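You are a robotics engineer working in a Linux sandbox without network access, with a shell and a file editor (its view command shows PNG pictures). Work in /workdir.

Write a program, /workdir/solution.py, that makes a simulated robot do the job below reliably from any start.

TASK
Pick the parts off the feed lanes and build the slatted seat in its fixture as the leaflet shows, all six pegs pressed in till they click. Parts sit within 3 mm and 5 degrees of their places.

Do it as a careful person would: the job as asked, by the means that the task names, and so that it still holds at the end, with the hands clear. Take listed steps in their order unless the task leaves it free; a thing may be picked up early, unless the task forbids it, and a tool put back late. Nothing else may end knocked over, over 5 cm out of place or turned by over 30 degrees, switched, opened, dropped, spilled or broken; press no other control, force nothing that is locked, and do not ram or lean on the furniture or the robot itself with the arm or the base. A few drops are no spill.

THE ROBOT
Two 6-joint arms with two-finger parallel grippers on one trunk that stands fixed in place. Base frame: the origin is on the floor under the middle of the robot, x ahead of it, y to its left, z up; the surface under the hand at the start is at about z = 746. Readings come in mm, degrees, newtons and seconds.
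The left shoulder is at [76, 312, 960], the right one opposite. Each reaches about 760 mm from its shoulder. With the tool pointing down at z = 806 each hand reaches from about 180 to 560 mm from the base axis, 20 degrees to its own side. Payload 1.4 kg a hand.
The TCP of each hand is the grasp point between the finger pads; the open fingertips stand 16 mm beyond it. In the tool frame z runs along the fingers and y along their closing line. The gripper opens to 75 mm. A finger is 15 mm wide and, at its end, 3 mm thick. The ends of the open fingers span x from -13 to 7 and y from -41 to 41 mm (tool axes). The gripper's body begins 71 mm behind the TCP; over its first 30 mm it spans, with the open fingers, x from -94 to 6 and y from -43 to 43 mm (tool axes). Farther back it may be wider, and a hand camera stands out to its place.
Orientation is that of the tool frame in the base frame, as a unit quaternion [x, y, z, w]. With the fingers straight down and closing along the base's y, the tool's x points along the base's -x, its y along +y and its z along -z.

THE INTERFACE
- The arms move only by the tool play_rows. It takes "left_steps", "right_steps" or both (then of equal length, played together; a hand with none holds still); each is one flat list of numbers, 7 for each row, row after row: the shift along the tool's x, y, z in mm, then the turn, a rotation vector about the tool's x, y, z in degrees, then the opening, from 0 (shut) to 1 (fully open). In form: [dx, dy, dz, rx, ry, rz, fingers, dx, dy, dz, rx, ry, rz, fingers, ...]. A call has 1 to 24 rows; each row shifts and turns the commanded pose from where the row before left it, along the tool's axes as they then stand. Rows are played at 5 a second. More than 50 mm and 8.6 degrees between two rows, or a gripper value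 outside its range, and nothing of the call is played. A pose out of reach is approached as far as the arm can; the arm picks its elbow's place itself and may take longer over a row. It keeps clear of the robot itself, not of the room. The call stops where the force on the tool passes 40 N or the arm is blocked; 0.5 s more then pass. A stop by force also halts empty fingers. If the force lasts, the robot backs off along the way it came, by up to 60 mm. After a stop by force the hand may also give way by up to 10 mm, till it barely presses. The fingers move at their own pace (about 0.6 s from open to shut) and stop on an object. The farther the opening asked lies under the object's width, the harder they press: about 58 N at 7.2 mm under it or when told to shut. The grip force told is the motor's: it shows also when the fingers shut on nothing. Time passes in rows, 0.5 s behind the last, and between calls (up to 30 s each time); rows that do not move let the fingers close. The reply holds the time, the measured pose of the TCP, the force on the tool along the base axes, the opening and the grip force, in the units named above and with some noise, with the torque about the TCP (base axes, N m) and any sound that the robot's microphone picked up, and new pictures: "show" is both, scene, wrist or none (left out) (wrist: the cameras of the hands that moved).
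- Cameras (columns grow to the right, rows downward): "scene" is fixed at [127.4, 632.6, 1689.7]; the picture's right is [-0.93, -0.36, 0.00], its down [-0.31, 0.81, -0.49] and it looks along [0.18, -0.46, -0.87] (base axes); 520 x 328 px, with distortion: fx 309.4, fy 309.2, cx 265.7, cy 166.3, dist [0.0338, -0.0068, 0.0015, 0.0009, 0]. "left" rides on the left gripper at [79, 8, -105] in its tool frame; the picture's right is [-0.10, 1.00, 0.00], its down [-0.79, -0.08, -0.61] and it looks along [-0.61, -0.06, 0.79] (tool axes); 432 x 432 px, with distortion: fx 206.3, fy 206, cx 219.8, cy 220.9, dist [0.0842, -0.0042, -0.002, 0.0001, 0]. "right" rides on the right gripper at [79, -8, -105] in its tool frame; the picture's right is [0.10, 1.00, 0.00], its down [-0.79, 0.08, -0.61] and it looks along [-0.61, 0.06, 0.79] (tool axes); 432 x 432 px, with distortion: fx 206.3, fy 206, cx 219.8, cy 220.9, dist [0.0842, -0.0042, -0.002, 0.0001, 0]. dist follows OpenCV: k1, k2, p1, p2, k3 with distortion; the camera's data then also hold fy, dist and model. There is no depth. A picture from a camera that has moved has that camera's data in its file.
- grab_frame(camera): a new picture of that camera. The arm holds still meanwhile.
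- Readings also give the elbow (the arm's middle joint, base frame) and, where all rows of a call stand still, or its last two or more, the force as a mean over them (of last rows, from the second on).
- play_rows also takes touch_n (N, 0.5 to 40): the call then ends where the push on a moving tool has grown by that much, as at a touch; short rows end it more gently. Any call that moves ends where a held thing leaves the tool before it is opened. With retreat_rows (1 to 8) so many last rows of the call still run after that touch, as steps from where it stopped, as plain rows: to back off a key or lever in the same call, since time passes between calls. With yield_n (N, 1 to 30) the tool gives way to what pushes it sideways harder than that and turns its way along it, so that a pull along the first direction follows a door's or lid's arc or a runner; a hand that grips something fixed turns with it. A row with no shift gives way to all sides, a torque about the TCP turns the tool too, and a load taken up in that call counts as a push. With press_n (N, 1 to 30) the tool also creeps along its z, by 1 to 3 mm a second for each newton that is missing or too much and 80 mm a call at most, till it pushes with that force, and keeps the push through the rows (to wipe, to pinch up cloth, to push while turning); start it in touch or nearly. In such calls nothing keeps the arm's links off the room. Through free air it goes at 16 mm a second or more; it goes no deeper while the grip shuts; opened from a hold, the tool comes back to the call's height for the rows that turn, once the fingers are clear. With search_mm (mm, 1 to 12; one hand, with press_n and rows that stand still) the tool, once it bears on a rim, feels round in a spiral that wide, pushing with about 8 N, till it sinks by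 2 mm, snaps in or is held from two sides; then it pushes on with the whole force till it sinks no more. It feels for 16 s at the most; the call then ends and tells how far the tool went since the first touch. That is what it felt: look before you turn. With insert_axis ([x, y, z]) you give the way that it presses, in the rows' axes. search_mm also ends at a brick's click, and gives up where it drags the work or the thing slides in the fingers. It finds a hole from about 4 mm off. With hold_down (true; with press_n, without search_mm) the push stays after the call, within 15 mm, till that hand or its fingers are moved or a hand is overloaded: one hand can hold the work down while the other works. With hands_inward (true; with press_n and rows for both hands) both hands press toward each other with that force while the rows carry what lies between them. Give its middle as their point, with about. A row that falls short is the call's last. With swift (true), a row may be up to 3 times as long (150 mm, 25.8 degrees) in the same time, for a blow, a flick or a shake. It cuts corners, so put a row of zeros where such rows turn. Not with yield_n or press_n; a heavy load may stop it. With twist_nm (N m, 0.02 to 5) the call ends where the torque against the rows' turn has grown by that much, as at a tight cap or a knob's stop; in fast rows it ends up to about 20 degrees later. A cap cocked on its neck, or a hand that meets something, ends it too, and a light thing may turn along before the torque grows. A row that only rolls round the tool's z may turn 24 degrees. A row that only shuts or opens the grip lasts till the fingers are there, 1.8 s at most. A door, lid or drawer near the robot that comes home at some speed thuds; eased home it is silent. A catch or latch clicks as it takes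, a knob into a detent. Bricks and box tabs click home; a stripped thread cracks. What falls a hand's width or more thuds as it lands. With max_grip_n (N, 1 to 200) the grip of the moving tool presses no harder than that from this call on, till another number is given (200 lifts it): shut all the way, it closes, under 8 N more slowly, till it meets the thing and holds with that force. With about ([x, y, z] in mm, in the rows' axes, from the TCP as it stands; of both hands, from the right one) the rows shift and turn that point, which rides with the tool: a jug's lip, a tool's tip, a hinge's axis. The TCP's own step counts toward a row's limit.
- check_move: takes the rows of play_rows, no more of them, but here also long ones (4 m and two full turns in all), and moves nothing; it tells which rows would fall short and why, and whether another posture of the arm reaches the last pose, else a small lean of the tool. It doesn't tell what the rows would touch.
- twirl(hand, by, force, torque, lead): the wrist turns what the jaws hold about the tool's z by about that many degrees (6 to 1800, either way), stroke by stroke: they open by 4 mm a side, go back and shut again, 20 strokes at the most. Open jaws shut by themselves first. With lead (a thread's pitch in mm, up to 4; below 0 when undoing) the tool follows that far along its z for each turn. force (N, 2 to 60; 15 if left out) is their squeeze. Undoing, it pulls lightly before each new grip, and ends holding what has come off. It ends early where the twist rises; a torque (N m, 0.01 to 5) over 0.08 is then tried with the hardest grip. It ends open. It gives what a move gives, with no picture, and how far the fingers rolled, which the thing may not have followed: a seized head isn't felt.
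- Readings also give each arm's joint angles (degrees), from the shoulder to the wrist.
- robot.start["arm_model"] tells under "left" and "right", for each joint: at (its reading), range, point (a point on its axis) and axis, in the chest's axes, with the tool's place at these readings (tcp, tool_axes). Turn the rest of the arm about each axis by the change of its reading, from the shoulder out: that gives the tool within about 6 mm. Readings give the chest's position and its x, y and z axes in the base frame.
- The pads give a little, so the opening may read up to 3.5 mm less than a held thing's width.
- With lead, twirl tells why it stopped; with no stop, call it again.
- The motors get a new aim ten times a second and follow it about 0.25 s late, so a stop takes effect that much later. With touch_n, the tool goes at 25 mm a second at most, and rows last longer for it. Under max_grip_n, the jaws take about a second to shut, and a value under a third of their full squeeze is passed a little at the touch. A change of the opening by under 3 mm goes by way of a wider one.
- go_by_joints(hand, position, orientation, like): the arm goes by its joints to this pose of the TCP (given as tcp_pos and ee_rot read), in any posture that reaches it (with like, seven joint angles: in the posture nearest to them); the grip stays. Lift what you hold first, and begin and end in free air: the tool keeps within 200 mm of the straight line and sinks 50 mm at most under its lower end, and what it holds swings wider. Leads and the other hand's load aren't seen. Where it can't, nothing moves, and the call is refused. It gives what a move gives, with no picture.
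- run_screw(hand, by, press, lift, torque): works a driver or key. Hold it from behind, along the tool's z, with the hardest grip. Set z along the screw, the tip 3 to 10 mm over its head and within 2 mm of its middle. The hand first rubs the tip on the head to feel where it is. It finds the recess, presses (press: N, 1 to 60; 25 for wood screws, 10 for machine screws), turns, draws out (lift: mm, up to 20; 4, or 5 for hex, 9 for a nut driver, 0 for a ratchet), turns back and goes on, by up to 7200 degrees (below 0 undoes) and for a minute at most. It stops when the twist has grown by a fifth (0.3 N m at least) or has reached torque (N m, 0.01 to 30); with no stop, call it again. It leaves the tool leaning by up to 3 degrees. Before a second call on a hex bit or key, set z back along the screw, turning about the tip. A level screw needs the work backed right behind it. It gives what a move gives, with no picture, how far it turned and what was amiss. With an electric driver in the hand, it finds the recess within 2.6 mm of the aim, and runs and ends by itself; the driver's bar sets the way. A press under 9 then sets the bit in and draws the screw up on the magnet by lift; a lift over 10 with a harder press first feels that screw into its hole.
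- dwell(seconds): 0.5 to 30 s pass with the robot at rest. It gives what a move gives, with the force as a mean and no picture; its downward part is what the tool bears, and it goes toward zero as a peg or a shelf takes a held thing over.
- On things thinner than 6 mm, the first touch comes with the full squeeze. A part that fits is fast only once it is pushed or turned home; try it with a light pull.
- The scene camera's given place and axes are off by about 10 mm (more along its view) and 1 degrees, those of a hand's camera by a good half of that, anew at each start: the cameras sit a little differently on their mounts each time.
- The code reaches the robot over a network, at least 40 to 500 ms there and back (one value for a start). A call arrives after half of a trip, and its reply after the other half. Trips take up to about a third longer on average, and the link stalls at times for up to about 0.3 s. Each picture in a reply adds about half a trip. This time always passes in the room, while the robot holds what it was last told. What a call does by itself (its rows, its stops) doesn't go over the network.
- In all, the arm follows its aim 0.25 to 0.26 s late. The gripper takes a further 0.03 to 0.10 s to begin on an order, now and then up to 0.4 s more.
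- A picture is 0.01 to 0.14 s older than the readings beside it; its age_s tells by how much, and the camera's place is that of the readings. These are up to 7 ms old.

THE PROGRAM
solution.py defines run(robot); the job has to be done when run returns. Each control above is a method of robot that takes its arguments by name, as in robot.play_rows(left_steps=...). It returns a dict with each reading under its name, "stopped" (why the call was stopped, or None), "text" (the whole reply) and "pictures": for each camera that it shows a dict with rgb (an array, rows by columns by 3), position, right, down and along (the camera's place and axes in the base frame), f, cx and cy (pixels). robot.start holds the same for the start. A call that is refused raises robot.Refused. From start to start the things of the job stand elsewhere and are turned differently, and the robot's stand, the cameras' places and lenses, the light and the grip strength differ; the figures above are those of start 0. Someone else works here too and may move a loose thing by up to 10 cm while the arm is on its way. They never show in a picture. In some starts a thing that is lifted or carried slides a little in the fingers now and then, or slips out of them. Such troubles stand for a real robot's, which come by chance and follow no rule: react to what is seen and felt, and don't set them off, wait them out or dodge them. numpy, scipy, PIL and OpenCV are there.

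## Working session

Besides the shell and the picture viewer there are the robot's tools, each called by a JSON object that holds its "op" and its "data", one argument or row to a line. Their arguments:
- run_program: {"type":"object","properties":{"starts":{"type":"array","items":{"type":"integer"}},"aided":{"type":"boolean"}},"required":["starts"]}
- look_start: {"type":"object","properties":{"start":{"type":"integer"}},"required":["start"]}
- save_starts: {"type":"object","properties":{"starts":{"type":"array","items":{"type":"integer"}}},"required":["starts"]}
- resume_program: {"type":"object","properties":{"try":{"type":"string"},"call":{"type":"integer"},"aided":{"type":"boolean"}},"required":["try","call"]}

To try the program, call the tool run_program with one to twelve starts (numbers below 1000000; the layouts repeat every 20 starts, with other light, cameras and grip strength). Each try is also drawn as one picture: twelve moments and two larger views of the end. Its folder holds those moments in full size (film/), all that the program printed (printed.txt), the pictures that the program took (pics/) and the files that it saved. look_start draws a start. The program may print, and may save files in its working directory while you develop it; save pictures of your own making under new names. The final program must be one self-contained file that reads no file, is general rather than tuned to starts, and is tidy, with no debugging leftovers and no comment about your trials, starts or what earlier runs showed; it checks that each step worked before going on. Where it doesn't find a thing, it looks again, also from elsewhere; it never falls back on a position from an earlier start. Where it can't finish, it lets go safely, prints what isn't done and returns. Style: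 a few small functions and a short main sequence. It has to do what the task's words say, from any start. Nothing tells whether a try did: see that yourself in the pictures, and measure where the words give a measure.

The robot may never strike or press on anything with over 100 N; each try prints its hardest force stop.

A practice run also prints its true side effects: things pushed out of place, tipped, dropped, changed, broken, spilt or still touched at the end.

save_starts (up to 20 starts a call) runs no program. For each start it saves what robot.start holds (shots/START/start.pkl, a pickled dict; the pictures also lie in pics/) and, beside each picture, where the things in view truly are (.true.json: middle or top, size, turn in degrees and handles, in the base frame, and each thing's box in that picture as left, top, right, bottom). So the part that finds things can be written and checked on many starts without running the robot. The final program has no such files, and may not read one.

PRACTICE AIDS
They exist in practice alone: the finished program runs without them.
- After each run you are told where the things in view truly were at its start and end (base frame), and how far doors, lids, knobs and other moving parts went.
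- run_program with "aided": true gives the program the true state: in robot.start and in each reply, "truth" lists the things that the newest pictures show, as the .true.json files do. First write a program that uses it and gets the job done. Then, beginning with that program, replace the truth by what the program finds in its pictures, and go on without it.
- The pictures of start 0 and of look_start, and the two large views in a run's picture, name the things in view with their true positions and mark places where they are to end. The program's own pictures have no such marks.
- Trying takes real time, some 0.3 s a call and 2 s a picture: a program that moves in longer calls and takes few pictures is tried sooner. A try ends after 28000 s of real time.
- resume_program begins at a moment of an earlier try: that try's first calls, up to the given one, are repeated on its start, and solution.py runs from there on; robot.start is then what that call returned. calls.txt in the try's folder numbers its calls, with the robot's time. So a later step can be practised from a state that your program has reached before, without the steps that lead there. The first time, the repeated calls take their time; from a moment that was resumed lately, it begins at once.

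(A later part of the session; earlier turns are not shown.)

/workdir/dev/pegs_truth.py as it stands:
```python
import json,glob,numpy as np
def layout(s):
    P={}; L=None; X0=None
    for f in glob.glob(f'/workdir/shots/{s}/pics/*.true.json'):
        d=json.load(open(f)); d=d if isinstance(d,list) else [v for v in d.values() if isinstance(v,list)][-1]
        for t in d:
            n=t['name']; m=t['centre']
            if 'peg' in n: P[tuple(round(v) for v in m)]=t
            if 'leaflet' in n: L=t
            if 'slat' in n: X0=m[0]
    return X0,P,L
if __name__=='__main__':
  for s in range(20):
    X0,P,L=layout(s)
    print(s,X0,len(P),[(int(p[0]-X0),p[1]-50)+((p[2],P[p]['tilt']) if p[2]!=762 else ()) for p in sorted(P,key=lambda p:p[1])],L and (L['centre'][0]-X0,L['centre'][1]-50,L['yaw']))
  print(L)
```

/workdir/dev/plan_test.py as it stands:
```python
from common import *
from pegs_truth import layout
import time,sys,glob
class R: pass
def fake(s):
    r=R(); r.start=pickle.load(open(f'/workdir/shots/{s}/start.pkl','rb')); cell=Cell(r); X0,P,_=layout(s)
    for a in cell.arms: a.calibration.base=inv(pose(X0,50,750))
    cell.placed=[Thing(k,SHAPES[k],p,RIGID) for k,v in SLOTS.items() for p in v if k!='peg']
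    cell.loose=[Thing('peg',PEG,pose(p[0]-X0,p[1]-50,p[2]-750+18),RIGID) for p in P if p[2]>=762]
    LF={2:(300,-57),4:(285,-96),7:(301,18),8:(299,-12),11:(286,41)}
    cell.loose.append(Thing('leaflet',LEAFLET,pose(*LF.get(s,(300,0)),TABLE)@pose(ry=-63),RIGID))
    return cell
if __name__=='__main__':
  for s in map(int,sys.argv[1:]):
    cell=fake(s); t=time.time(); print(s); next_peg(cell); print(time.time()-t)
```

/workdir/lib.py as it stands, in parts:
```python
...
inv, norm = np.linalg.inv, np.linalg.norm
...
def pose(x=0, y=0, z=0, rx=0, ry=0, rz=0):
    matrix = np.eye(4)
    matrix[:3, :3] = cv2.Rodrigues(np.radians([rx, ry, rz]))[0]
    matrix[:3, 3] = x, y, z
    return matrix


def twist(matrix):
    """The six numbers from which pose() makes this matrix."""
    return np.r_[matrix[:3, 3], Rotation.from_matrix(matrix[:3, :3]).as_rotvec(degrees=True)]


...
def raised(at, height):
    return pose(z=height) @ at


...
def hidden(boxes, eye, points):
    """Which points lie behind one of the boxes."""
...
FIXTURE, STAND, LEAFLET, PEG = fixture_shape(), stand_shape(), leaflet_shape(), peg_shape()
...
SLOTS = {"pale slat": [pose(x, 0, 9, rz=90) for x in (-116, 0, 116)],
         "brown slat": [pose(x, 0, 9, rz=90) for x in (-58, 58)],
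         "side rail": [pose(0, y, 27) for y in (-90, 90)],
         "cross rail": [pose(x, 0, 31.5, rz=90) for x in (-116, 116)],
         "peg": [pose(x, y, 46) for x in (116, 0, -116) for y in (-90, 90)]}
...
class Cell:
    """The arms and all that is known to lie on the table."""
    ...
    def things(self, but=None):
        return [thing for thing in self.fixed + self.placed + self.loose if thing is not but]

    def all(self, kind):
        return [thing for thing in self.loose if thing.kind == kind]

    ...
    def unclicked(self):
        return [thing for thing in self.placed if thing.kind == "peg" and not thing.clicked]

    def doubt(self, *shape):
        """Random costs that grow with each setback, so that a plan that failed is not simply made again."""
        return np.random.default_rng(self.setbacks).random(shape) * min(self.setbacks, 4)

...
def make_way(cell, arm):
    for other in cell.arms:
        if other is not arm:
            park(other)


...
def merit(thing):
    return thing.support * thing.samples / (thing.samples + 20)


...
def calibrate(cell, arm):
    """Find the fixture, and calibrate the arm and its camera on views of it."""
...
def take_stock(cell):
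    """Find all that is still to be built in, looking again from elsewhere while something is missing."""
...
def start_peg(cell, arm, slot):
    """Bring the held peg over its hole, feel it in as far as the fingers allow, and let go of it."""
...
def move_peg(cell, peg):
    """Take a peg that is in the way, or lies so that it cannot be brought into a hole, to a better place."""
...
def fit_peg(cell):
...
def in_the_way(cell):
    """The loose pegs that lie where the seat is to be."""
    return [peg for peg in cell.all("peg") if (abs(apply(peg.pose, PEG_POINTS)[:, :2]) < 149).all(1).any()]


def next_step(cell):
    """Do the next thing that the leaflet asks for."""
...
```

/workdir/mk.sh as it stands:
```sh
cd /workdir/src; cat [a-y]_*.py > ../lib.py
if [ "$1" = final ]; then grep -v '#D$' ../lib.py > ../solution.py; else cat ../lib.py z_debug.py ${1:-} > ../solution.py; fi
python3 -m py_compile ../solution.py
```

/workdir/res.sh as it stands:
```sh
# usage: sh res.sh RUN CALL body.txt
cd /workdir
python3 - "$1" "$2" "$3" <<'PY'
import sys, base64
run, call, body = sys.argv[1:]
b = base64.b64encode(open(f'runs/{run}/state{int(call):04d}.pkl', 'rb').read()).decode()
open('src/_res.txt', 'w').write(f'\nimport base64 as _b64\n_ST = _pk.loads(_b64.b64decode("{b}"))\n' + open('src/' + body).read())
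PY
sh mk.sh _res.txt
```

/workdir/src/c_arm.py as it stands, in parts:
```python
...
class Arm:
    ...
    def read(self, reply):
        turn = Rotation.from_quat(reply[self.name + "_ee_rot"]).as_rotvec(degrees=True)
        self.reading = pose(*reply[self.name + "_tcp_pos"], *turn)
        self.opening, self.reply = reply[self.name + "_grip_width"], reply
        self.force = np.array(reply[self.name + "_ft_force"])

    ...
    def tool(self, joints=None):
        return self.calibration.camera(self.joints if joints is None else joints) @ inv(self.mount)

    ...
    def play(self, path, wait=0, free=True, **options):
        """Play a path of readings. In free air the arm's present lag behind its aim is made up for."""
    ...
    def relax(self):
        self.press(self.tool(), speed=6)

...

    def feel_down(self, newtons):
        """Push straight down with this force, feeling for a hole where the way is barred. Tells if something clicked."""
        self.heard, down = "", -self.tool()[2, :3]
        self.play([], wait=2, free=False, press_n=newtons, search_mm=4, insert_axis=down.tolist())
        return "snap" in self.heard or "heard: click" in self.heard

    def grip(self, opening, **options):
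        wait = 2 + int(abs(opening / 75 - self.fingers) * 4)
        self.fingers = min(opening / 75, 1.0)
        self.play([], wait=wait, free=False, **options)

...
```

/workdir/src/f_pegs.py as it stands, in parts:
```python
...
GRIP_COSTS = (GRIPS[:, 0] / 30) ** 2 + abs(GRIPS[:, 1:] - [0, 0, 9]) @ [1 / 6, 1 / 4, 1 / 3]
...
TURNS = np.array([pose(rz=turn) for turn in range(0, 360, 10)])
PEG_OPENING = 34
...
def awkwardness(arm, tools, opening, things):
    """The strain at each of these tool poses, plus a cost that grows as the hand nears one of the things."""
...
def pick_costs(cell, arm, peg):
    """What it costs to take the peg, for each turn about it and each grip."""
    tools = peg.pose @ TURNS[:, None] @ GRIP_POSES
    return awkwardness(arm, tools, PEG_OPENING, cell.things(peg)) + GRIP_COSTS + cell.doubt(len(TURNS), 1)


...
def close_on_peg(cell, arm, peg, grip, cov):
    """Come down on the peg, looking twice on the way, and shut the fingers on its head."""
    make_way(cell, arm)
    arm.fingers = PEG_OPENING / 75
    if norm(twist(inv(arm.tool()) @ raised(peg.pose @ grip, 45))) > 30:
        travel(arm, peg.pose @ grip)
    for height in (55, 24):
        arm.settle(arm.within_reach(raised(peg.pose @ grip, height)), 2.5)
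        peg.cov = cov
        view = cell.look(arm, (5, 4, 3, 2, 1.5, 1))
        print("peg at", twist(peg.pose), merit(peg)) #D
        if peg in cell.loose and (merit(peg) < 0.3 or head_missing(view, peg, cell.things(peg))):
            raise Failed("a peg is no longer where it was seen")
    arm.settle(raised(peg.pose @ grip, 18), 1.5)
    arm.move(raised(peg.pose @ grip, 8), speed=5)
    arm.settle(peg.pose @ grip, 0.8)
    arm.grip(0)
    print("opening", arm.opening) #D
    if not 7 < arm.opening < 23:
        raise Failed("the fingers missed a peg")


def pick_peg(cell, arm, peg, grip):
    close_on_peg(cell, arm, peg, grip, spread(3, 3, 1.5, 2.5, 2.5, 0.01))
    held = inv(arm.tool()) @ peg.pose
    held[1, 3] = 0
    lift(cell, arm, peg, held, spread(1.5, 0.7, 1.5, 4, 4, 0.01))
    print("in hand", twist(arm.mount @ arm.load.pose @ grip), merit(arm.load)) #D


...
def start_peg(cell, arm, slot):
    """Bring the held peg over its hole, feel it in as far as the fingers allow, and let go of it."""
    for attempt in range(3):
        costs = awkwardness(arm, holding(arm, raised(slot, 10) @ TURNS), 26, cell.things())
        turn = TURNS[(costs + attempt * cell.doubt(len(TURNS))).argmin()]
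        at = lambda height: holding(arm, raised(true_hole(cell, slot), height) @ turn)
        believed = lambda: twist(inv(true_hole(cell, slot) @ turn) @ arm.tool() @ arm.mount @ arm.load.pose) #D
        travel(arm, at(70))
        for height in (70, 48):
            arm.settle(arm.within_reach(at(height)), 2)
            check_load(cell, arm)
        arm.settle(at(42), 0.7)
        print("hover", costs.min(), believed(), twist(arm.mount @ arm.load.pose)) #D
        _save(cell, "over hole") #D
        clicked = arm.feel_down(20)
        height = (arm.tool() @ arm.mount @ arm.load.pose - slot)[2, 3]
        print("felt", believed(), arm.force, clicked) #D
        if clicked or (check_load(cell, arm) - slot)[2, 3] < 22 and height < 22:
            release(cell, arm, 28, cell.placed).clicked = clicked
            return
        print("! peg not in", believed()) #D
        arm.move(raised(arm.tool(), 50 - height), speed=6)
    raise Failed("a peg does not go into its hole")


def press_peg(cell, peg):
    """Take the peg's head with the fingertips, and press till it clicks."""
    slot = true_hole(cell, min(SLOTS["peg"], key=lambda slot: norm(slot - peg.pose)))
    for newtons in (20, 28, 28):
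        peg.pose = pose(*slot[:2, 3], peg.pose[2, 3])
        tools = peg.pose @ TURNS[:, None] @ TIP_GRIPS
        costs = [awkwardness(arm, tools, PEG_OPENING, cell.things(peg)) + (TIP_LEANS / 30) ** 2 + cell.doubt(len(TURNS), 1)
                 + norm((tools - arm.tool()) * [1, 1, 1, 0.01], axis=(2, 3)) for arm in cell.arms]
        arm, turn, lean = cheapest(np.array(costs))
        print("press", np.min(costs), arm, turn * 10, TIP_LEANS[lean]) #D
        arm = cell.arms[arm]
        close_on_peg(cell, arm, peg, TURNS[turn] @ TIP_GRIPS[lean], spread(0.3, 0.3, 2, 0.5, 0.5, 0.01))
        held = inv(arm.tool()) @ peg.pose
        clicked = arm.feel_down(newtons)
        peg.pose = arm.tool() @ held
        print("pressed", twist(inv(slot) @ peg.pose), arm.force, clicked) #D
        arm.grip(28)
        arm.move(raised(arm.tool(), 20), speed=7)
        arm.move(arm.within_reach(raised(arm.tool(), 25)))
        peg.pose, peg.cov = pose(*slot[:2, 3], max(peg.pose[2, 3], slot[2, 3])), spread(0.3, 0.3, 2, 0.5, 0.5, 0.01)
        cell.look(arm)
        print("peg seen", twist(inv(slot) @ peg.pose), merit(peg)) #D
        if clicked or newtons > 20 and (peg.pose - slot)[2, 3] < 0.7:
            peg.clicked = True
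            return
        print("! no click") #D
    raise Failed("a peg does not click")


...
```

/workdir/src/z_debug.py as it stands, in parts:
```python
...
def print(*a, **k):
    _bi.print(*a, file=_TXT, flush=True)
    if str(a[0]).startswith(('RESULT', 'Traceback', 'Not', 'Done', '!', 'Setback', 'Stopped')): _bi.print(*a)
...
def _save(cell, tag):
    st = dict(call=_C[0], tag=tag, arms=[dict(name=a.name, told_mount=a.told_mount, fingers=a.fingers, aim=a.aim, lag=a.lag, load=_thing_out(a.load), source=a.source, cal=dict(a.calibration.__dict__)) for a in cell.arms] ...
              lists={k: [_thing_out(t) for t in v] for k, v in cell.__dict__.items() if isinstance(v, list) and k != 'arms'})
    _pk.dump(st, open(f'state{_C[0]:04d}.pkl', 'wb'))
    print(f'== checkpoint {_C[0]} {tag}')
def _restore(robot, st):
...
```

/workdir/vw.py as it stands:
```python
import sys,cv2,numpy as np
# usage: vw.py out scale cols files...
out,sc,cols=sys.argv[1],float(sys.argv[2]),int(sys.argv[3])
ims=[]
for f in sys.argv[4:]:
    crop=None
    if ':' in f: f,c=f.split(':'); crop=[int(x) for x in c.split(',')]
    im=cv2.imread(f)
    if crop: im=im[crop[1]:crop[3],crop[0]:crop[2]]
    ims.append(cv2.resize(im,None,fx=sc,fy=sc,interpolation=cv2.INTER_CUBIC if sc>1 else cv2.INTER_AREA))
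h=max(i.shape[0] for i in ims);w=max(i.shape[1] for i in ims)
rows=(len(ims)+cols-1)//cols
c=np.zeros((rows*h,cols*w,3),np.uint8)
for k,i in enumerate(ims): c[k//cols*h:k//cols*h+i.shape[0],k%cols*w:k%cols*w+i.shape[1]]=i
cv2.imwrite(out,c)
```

```bash
cd /workdir/dev; echo "    import resource; print('MB',resource.getrusage(resource.RUSAGE_SELF).ru_maxrss/1000)" >> plan_test.py; python3 plan_test.py 11 7 0 2>&1 | tail -12
```

```text
11
plan [1.46 5.5  2.02 1.08 7.04 1.45] left [164.  18.  30.   0.   0.   0.] [-116.  -90.] 0 [30.  0.  0.  9.]
5.100107431411743
MB 127.724
7
plan [1.45 8.55 1.99 1.51 1.45] left [244. 289.  30.   0.   0.   0.] [-116.  -90.] 0 [35.  0.  0.  9.]
3.2221124172210693
MB 127.724
0
plan [0.1  0.12 0.19 0.53 0.21 0.17] left [171. 126.  30.   0.   0.   0.] [ 0. 90.] 250 [0. 0. 0. 9.]
8.265488147735596
MB 134.296
```

```bash
cd /workdir; cat > src/x_peg1.txt <<'EOF'
def _main(robot):
    cell = _restore(robot, _ST)
    arm = cell.arms[1]
    start_peg(cell, arm, pose(0, 90, 46))
    print("RESULT started", [p.clicked for p in cell.placed if p.kind == "peg"])
    if cell.unclicked():
        next_step(cell)
    print("RESULT pressed", [p.clicked for p in cell.placed if p.kind == "peg"])
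    move_peg(cell, min(cell.all("peg"), key=lambda p: p.pose[0, 3]))
    print("RESULT moved", [twist(p.pose)[:3] for p in cell.all("peg")])
    take_stock(cell)
    print("RESULT stock", [twist(p.pose)[:3] for p in cell.all("peg")])
    fit_peg(cell)
    if cell.unclicked():
        next_step(cell)
    print("RESULT pressed", [p.clicked for p in cell.placed if p.kind == "peg"])
EOF
sh res.sh 015_start11 496 x_peg1.txt
```

```text
(no output)
```

{"op": "resume_program", "data": {
  "try": "015_start11",
  "call": 496
}}

```text
start 11: the program ran to its end; ended at 919 s after 88 calls; force stops 0; side effects: none; picture: runs/024_start11/film.png
truly, at the start (base frame, mm): pale seat slat middle [430.0, 528.0, 791.0], turned 0.0 degrees; brown seat slat middle [430.0, 393.0, 791.0], turned 0.0 degrees; pale seat slat middle [430.0, -209.0, 791.0], turned 0.0 degrees; brown seat slat middle [430.0, -344.0, 791.0], turned 0.0 degrees; pale seat slat middle [430.0, 258.0, 791.0], turned 0.0 degrees; square side rail middle [430.0, 317.0, 789.0], turned 0.0 degrees; square side rail middle [430.0, -150.0, 789.0], turned 0.0 degrees; flat cross rail middle [430.0, 457.0, 788.0], turned 0.0 degrees; flat cross rail middle [430.0, -280.0, 788.0], turned 0.0 degrees; brown peg middle [675.0, 380.0, 762.0], turned 154.0 degrees; brown peg middle [668.0, -90.0, 766.0], turned 99.0 degrees; brown peg middle [615.0, -2.0, 762.0], turned 101.0 degrees; brown peg middle [594.0, 68.0, 762.0], turned -136.0 degrees; brown peg middle [731.0, -185.0, 762.0], turned 63.0 degrees; brown peg middle [658.0, -157.0, 762.0], turned 138.0 degrees
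truly, at the end (base frame, mm): pale seat slat middle [430.0, 50.0, 759.0], turned -90.0 degrees; brown seat slat middle [488.0, 50.0, 759.0], turned -90.0 degrees; pale seat slat middle [314.0, 50.0, 759.0], turned 90.0 degrees; brown seat slat middle [372.0, 50.0, 759.0], turned 90.0 degrees; pale seat slat middle [546.0, 50.0, 759.0], turned -90.0 degrees; square side rail middle [430.0, 140.0, 777.0], turned 0.0 degrees; square side rail middle [430.0, -40.0, 777.0], turned 0.0 degrees; flat cross rail middle [546.0, 50.0, 781.0], turned -90.0 degrees; flat cross rail middle [314.0, 50.0, 781.0], turned 90.0 degrees; brown peg middle [675.0, 380.0, 762.0], turned 154.0 degrees; brown peg middle [668.0, -90.0, 766.0], turned 99.0 degrees; brown peg middle [605.0, -4.0, 762.0], turned 90.0 degrees; brown peg middle [731.0, -185.0, 762.0], turned 63.0 degrees; leaflet middle [809.0, 95.0, 873.0], turned -87.0 degrees
RESULT started [False]
RESULT pressed [True]
RESULT moved [array([ 301.17, -235.41,   28.62]), array([244.38, 330.32,  27.93]), array([ 228.21, -207.39,   28.29]), array([ 238.98, -140.7 ,   31.8 ]), array([177.18, -55.28,  28.88])]
RESULT stock [array([ 299.38, -236.05,   29.61]), array([245.25, 330.4 ,  29.27]), array([174.67, -52.77,  29.66]), array([ 227.83, -207.38,   28.86]), array([ 241.33, -138.38,   29.58])]
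Traceback (most recent call last):
  File "solution.py", line 1387, in run
    globals().get('_main', _run)(_Spy(robot))
    ~~~~~~~~~~~~~~~~~~~~~~~~~~~~^^^^^^^^^^^^^
  File "solution.py", line 1435, in _main
    fit_peg(cell)
    ~~~~~~~^^^^^^
  File "solution.py", line 1265, in fit_peg
    pick_peg(cell, arm, peg, grip)
    ~~~~~~~~^^^^^^^^^^^^^^^^^^^^^^
  File "solution.py", line 1163, in pick_peg
    close_on_peg(cell, arm, peg, grip, spread(3, 3, 1.5, 2.5, 2.5, 0.01))
    ~~~~~~~~~~~~^^^^^^^^^^^^^^^^^^^^^^^^^^^^^^^^^^^^^^^^^^^^^^^^^^^^^^^^^
  File "solution.py", line 1152, in close_on_peg
    raise Failed("a peg is no longer where it was seen")
<run_path>.Failed: a peg is no longer where it was seen
```

```bash
cd /workdir; grep -v settled runs/024_start11/trace.txt | cut -c1-210 | sed 's/innov.*//'
```

```text
  look1 left t=775.1 rt=33 cpu=1 c=501 
  look2 left t=777.0 rt=38 cpu=2 c=503 
hover 3.0815146677148624 [ 0.65 -0.39 41.56 -0.02 -0.05 -0.25] [  -1.92   -0.01    6.65   -0.46 -153.24   -1.08]
== checkpoint 504 over hole
  [call 505 t=785.0] the left tool went since the first touch: [-1.1, 0.2, -12.7] | stopped in row 2 (left hand): it sank and bears again, or is held from two sides; the commanded pose is now the measured one
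felt [-0.07 -1.5   8.9  -0.28 -1.59 -0.57] [-1.1  0.   0.7] False
  look3 left t=785.0 rt=232 cpu=2 c=506 
RESULT started [False]
press 0.7288798255335434 1 0 10
  look4 left t=792.1 rt=267 cpu=3 c=512 
peg at [ 0.21 90.03 53.98 -0.   -0.01 -0.  ] 0.6575185820468838
  look5 left t=795.1 rt=272 cpu=3 c=515 
peg at [ 0.24 90.05 54.01 -0.   -0.02 -0.  ] 0.5921888904269413
opening 16.5
  [call 522 t=810.7] the left tool went since the first touch: [-0.6, -0.1, -8.8] | heard: snap | stopped in row 2 (left hand): it sank and bears again, or is held from two sides; the commanded pose is now the 
pressed [-0.5  -0.12 -0.73 -0.08 -0.94 -0.24] [ 0.2 -0.8 -0.3] True
  look6 left t=814.5 rt=648 cpu=4 c=526 
peg seen [-0.03  0.05 -1.21  0.   -0.01  0.  ] 0.5314223988272058
RESULT pressed [True]
move peg 1.9737231203134904 1 0 [40.  0.  0.  9.]
  look7 left t=822.3 rt=657 cpu=5 c=530 
peg at [184.82 -52.47  28.64  -0.34  -2.76   0.04] 0.7302147424297261
  look8 left t=824.1 rt=660 cpu=6 c=532 
peg at [184.63 -52.35  28.62  -0.17  -3.46   0.05] 0.6644319455059473
opening 16.8
  moved [-1.94  1.12 -0.35 -0.16 -0.05 -0.16]
  look9 left t=836.0 rt=678 cpu=6 c=544 
in hand [-1.93 -0.11 -1.48 -0.97 -1.25  0.74] 0.7011345632022727
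put down 0.08229750113909932 [178. -55.  30.   0.   0. -10.]
  look10 left t=844.3 rt=691 cpu=7 c=551 
RESULT moved [array([ 301.17, -235.41,   28.62]), array([244.38, 330.32,  27.93]), array([ 228.21, -207.39,   28.29]), array([ 238.98, -140.7 ,   31.8 ]), array([177.18, -55.28,  28.88])]
  look11 right t=861.5 rt=712 cpu=8 c=561 
  look12 right t=865.4 rt=717 cpu=10 c=563 
  look13 right t=871.9 rt=724 cpu=11 c=565 
  look14 right t=874.7 rt=728 cpu=11 c=567 
  look15 left t=883.2 rt=737 cpu=12 c=570 
  look16 left t=887.2 rt=743 cpu=14 c=572 
  look17 left t=893.0 rt=749 cpu=15 c=574 
  look18 left t=896.0 rt=752 cpu=15 c=576 
leaflet [283.34  41.61  -5.7   -0.51   2.42   2.57] 0.8260869565217391
peg 0.8 [ 299.38 -236.05   29.61    0.3    -1.62   -0.  ]
peg 0.78 [245.25 330.4   29.27   0.56  -1.81   0.  ]
peg 0.77 [174.67 -52.77  29.66  -1.26  -1.03   0.  ]
peg 0.73 [ 227.83 -207.38   28.86   -0.16    0.09   -0.  ]
peg 0.72 [ 241.33 -138.38   29.58    1.28    0.41   -0.  ]
RESULT stock [array([ 299.38, -236.05,   29.61]), array([245.25, 330.4 ,  29.27]), array([174.67, -52.77,  29.66]), array([ 227.83, -207.38,   28.86]), array([ 241.33, -138.38,   29.58])]
plan [5.68 1.45 1.45 1.44 4.83] right [ 227.83 -207.38   28.86   -0.16    0.09   -0.  ] [  0. -90.] 0 [35.  0.  0.  9.]
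  look19 right t=914.6 rt=775 cpu=23 c=580 
peg at [ 227.87 -207.23   28.38   -0.15   -0.13    0.  ] 0.6175924780403317
  look20 right t=918.6 rt=780 cpu=23 c=584 
peg at [ 227.87 -207.23   28.38   -0.15   -0.13    0.  ] 0.0
Traceback (most recent call last):
  File "solution.py", line 1387, in run
    globals().get('_main', _run)(_Spy(robot))
    ~~~~~~~~~~~~~~~~~~~~~~~~~~~~^^^^^^^^^^^^^
  File "solution.py", line 1435, in _main
    fit_peg(cell)
    ~~~~~~~^^^^^^
  File "solution.py", line 1265, in fit_peg
    pick_peg(cell, arm, peg, grip)
    ~~~~~~~~^^^^^^^^^^^^^^^^^^^^^^
  File "solution.py", line 1163, in pick_peg
    close_on_peg(cell, arm, peg, grip, spread(3, 3, 1.5, 2.5, 2.5, 0.01))
    ~~~~~~~~~~~~^^^^^^^^^^^^^^^^^^^^^^^^^^^^^^^^^^^^^^^^^^^^^^^^^^^^^^^^^
  File "solution.py", line 1152, in close_on_peg
    raise Failed("a peg is no longer where it was seen")
<run_path>.Failed: a peg is no longer where it was seen
```

```bash
cd /workdir; sed -n '503,528p' runs/024_start11/calls.txt | tr '\n' ';'; grep "look19\|look20\|settled" runs/024_start11/trace.txt | cut -c1-260; python3 vw.py v/a.png 0.7 3 runs/024_start11/look0{05,06,19,20}.jpg runs/024_start11/film/11*.png
```

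```text
503 777.2 s grab_frame;504 778.9 s play_rows;505 785.0 s play_rows;506 785.2 s grab_frame;507 787.5 s play_rows;508 788.8 s play_rows;509 789.8 s play_rows;510 791.2 s play_rows;511 792.1 s play_rows;512 792.4 s grab_frame;513 794.0 s play_rows;514 795.1 s play_rows;515 795.3 s grab_frame;516 796.7 s play_rows;517 797.7 s play_rows;518 798.8 s play_rows;519 799.9 s play_rows;520 800.8 s play_rows;521 802.3 s play_rows;522 810.7 s play_rows;523 812.3 s play_rows;524 813.6 s play_rows;525 814.5 s play_rows;526 814.8 s grab_frame;527 817.4 s play_rows;528 821.2 s play_rows;    settled 2 [-0.81  0.86  0.69 -0.16  0.23 -0.17]
    settled 1 [ 1.75  0.17  1.22 -0.11  0.1  -0.1 ]
    settled 1 [ 0.38  0.37 -0.68 -0.13  0.06 -0.21]
    settled 2 [ 0.91  0.12  0.62 -0.41 -0.02 -0.19]
    settled 2 [-0.06 -1.14 -0.97  0.13 -0.1   0.13]
    settled 2 [ 0.3  -0.52 -1.16  0.01  0.13  0.04]
    settled 2 [-0.83  0.47 -0.75 -0.1  -0.2   0.06]
    settled 1 [ 1.31  0.78  0.47  0.03 -0.1   0.1 ]
    settled 1 [ 1.7   0.36 -0.63 -0.36  0.18  0.58]
    settled 4 [ 0.64  0.91 -0.6   0.11  0.18 -0.12]
    settled 2 [-0.32 -0.36 -0.27 -0.    0.04 -0.07]
    settled 4 [-0.94 -0.77 -1.28 -0.07 -0.29 -0.13]
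    settled 2 [-0.64  0.41  0.34 -0.21 -0.08  0.01]
    settled 1 [-2.43 -1.04 -0.11  0.26 -0.16 -0.09]
  look19 right t=914.6 rt=775 cpu=23 c=580 innov [-0.1  1.5 -0.2 -0.4 -0.1  0.1] st0.89/54 le1.00/95 pe0.96/87 pe0.93/39 pe0.92/57
    settled 3 [-0.28  0.07 -1.99 -0.19 -0.09 -0.17]
  look20 right t=918.6 rt=780 cpu=23 c=584 innov [-0.  -0.4  0.4 -0.1 -0.   0.1] st0.77/32 le1.00/95
```

View /workdir/v/a.png

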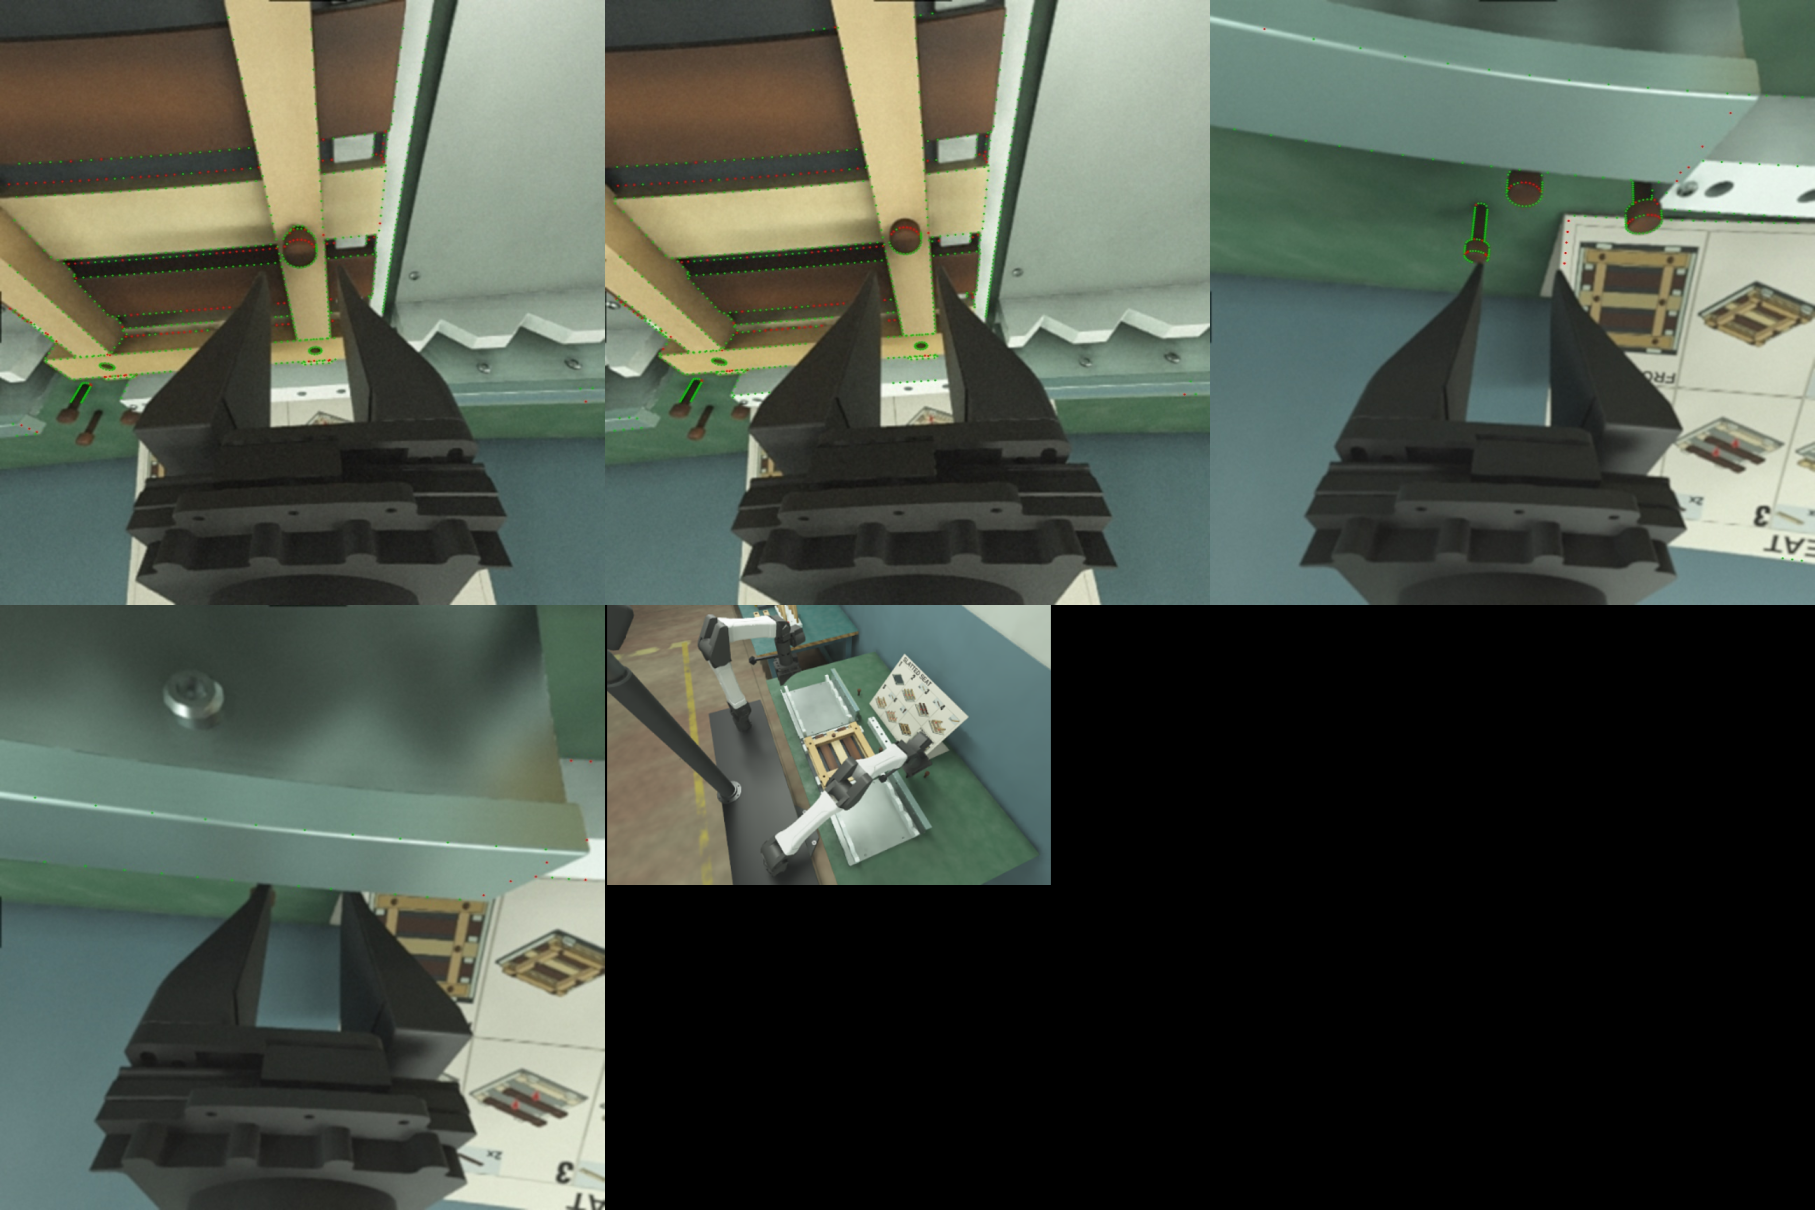

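```bash
cd /workdir; cat > dev/sub.py <<'EOF'
def sub(p, a, b):
    p='/workdir/src/'+p; s=open(p).read(); assert s.count(a)==1, (p, a, s.count(a)); open(p,'w').write(s.replace(a,b))
EOF
cd dev; python3 - <<'EOF'
from sub import sub
f='f_pegs.py'
sub(f,'''        peg.cov = cov
        view =''','''        peg.cov = cov if height > 50 else peg.cov + cov / 4
        view =''')
sub(f,'''(merit(peg) < 0.3 or head_missing''','''(peg.samples > 25 and peg.support < 0.4 or head_missing''')
sub(f,'''    return awkwardness(arm, tools, PEG_OPENING, cell.things(peg)) + GRIP_COSTS + cell.doubt(len(TURNS), 1)
''','''    eyes = (raised(tools, 55) @ arm.mount)[..., :3, 3]
    unseen = hidden(STAND.boxes, peg.pose[:3, 3], eyes.reshape(-1, 3)).reshape(eyes.shape[:2])
    return awkwardness(arm, tools, PEG_OPENING, cell.things(peg)) + 2 * unseen + GRIP_COSTS + cell.doubt(len(TURNS), 1)
''')
sub(f,'''        clicked = arm.feel_down(20)
''','''        arm.heard = ""
        arm.play([], wait=2, free=False, press_n=15, search_mm=4, insert_axis=(-arm.tool()[2, :3]).tolist())
        clicked = "snap" in arm.heard
''')
sub(f,'''        held = inv(arm.tool()) @ peg.pose
        clicked = arm.feel_down(newtons)
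        peg.pose = arm.tool() @ held
''','''        held, arm.heard = inv(arm.tool()) @ peg.pose, ""
        if arm.play([raised(arm.reading, -depth) for depth in range(5, 111, 5)], touch_n=newtons):
            arm.relax()
        peg.pose, clicked = arm.tool() @ held, "snap" in arm.heard
''')
sub(f,"for newtons in (20, 28, 28):","for newtons in (22, 30, 30):")
sub(f,"newtons > 20 and","newtons > 25 and")
s=open('/workdir/src/c_arm.py').read()
a=s.index('    def feel_down'); b=s.index('    def grip(')
open('/workdir/src/c_arm.py','w').write(s[:a]+s[b:])
EOF
cd ..; cat > src/x_peg1.txt <<'EOF'
def _main(robot):
    cell = _restore(robot, _ST)
    arm = cell.arms[1]
    start_peg(cell, arm, pose(0, 90, 46))
    print("RESULT started", [p.clicked for p in cell.placed if p.kind == "peg"])
    if cell.unclicked():
        next_step(cell)
    print("RESULT pressed", [p.clicked for p in cell.placed if p.kind == "peg"])
EOF
sh res.sh 015_start11 496 x_peg1.txt
```

```text
(no output)
```

{"op": "resume_program", "data": {
  "try": "015_start11",
  "call": 496
}}

```text
start 11: the program ran to its end; ended at 811 s after 31 calls; force stops 0; side effects: none; picture: runs/025_start11/film.png
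truly, at the start (base frame, mm): pale seat slat middle [430.0, 528.0, 791.0], turned 0.0 degrees; brown seat slat middle [430.0, 393.0, 791.0], turned 0.0 degrees; pale seat slat middle [430.0, -209.0, 791.0], turned 0.0 degrees; brown seat slat middle [430.0, -344.0, 791.0], turned 0.0 degrees; pale seat slat middle [430.0, 258.0, 791.0], turned 0.0 degrees; square side rail middle [430.0, 317.0, 789.0], turned 0.0 degrees; square side rail middle [430.0, -150.0, 789.0], turned 0.0 degrees; flat cross rail middle [430.0, 457.0, 788.0], turned 0.0 degrees; flat cross rail middle [430.0, -280.0, 788.0], turned 0.0 degrees; brown peg middle [675.0, 380.0, 762.0], turned 154.0 degrees; brown peg middle [668.0, -90.0, 766.0], turned 99.0 degrees; brown peg middle [615.0, -2.0, 762.0], turned 101.0 degrees; brown peg middle [594.0, 68.0, 762.0], turned -136.0 degrees; brown peg middle [731.0, -185.0, 762.0], turned 63.0 degrees; brown peg middle [658.0, -157.0, 762.0], turned 138.0 degrees
truly, at the end (base frame, mm): pale seat slat middle [430.0, 50.0, 759.0], turned -90.0 degrees; brown seat slat middle [488.0, 50.0, 759.0], turned -90.0 degrees; pale seat slat middle [314.0, 50.0, 759.0], turned 90.0 degrees; brown seat slat middle [372.0, 50.0, 759.0], turned 90.0 degrees; pale seat slat middle [546.0, 50.0, 759.0], turned -90.0 degrees; square side rail middle [430.0, 140.0, 777.0], turned 0.0 degrees; square side rail middle [430.0, -40.0, 777.0], turned 0.0 degrees; flat cross rail middle [546.0, 50.0, 781.0], turned -90.0 degrees; flat cross rail middle [314.0, 50.0, 781.0], turned 90.0 degrees; brown peg middle [668.0, -90.0, 766.0], turned 99.0 degrees; brown peg middle [615.0, -2.0, 762.0], turned 101.0 degrees; brown peg middle [430.0, 141.0, 780.0], turned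 -136.0 degrees; brown peg middle [731.0, -185.0, 762.0], turned 63.0 degrees; brown peg middle [658.0, -157.0, 762.0], turned 138.0 degrees; leaflet middle [809.0, 95.0, 873.0], turned -87.0 degrees
RESULT started [False]
RESULT pressed [True]
```

```bash
cd /workdir; grep -v settled runs/025_start11/trace.txt | cut -c1-260 | sed 's/innov.*//'; tail -22 runs/025_start11/calls.txt | tr '\n' ';'
cat > src/x_probe.txt <<'EOF'
def _main(robot):
    cell = Cell(robot)
    for arm in cell.arms:
        make_way(cell, arm)
        calibrate(cell, arm)
    take_stock(cell)
    print("RESULT", [len(cell.all(k)) for k in SLOTS], len(cell.all("leaflet")))
    _save(cell, "stock")
    for peg in cell.all("peg"):
        if peg.pose[2, 2] < 0.9:
            print("RESULT lying", twist(peg.pose), len(in_the_way(cell)))
            move_peg(cell, peg)
            print("RESULT put", twist(cell.loose[-1].pose))
            take_stock(cell)
            print("RESULT", [len(cell.all(k)) for k in SLOTS], len(cell.all("leaflet")))
            break
EOF
sh mk.sh x_probe.txt
```

```text
  look1 left t=775.1 rt=33 cpu=2 c=501 
  look2 left t=777.3 rt=39 cpu=2 c=503 
hover 3.0815146677148624 [ 0.85  0.03 41.75 -0.22 -0.12  0.02] [  -1.75    0.      6.52   -0.48 -153.42   -1.12]
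== checkpoint 505 over hole
  [call 506 t=785.7] the left tool went since the first touch: [-0.2, 0.0, -7.0] | stopped in row 2 (left hand): it sank and bears again, or is held from two sides; the commanded pose is now the measured one
felt [ 1.19  0.04 14.5  -0.07 -0.7  -0.08] [ 0.2 -0.3  0.3] False
  look3 left t=785.7 rt=250 cpu=3 c=507 
RESULT started [False]
press 0.7100869763300408 1 0 10
  look4 left t=794.0 rt=313 cpu=4 c=514 
peg at [ 0.23 89.94 59.97 -0.01 -0.01 -0.  ] 0.5402831829096629
  look5 left t=796.2 rt=317 cpu=5 c=516 
peg at [ 0.28 89.88 59.91  0.   -0.01 -0.  ] 0.6189828919615656
opening 16.5
  [call 523 t=807.1] heard: snap | stopped in row 14 (left hand): the force on the tool changed by as much as was asked; the commanded pose now lies on the row's line, as far along as the tool got
pressed [-1.06 -1.52 -0.1  -0.07  0.1  -0.47] [ 1.1 -0.2 -0.2] True
  look6 left t=811.0 rt=465 cpu=5 c=527 
peg seen [ 0.04  0.04 -0.57  0.   -0.    0.  ] 0.6345848757271284
RESULT pressed [True]
506 785.7 s play_rows;507 786.0 s grab_frame;508 788.3 s play_rows;509 789.7 s play_rows;510 790.6 s play_rows;511 792.1 s play_rows;512 793.1 s play_rows;513 794.0 s play_rows;514 794.2 s grab_frame;515 796.2 s play_rows;516 796.4 s grab_frame;517 798.1 s play_rows;518 799.1 s play_rows;519 800.0 s play_rows;520 801.1 s play_rows;521 802.1 s play_rows;522 803.6 s play_rows;523 807.1 s play_rows;524 808.7 s play_rows;525 810.0 s play_rows;526 811.0 s play_rows;527 811.2 s grab_frame;
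```

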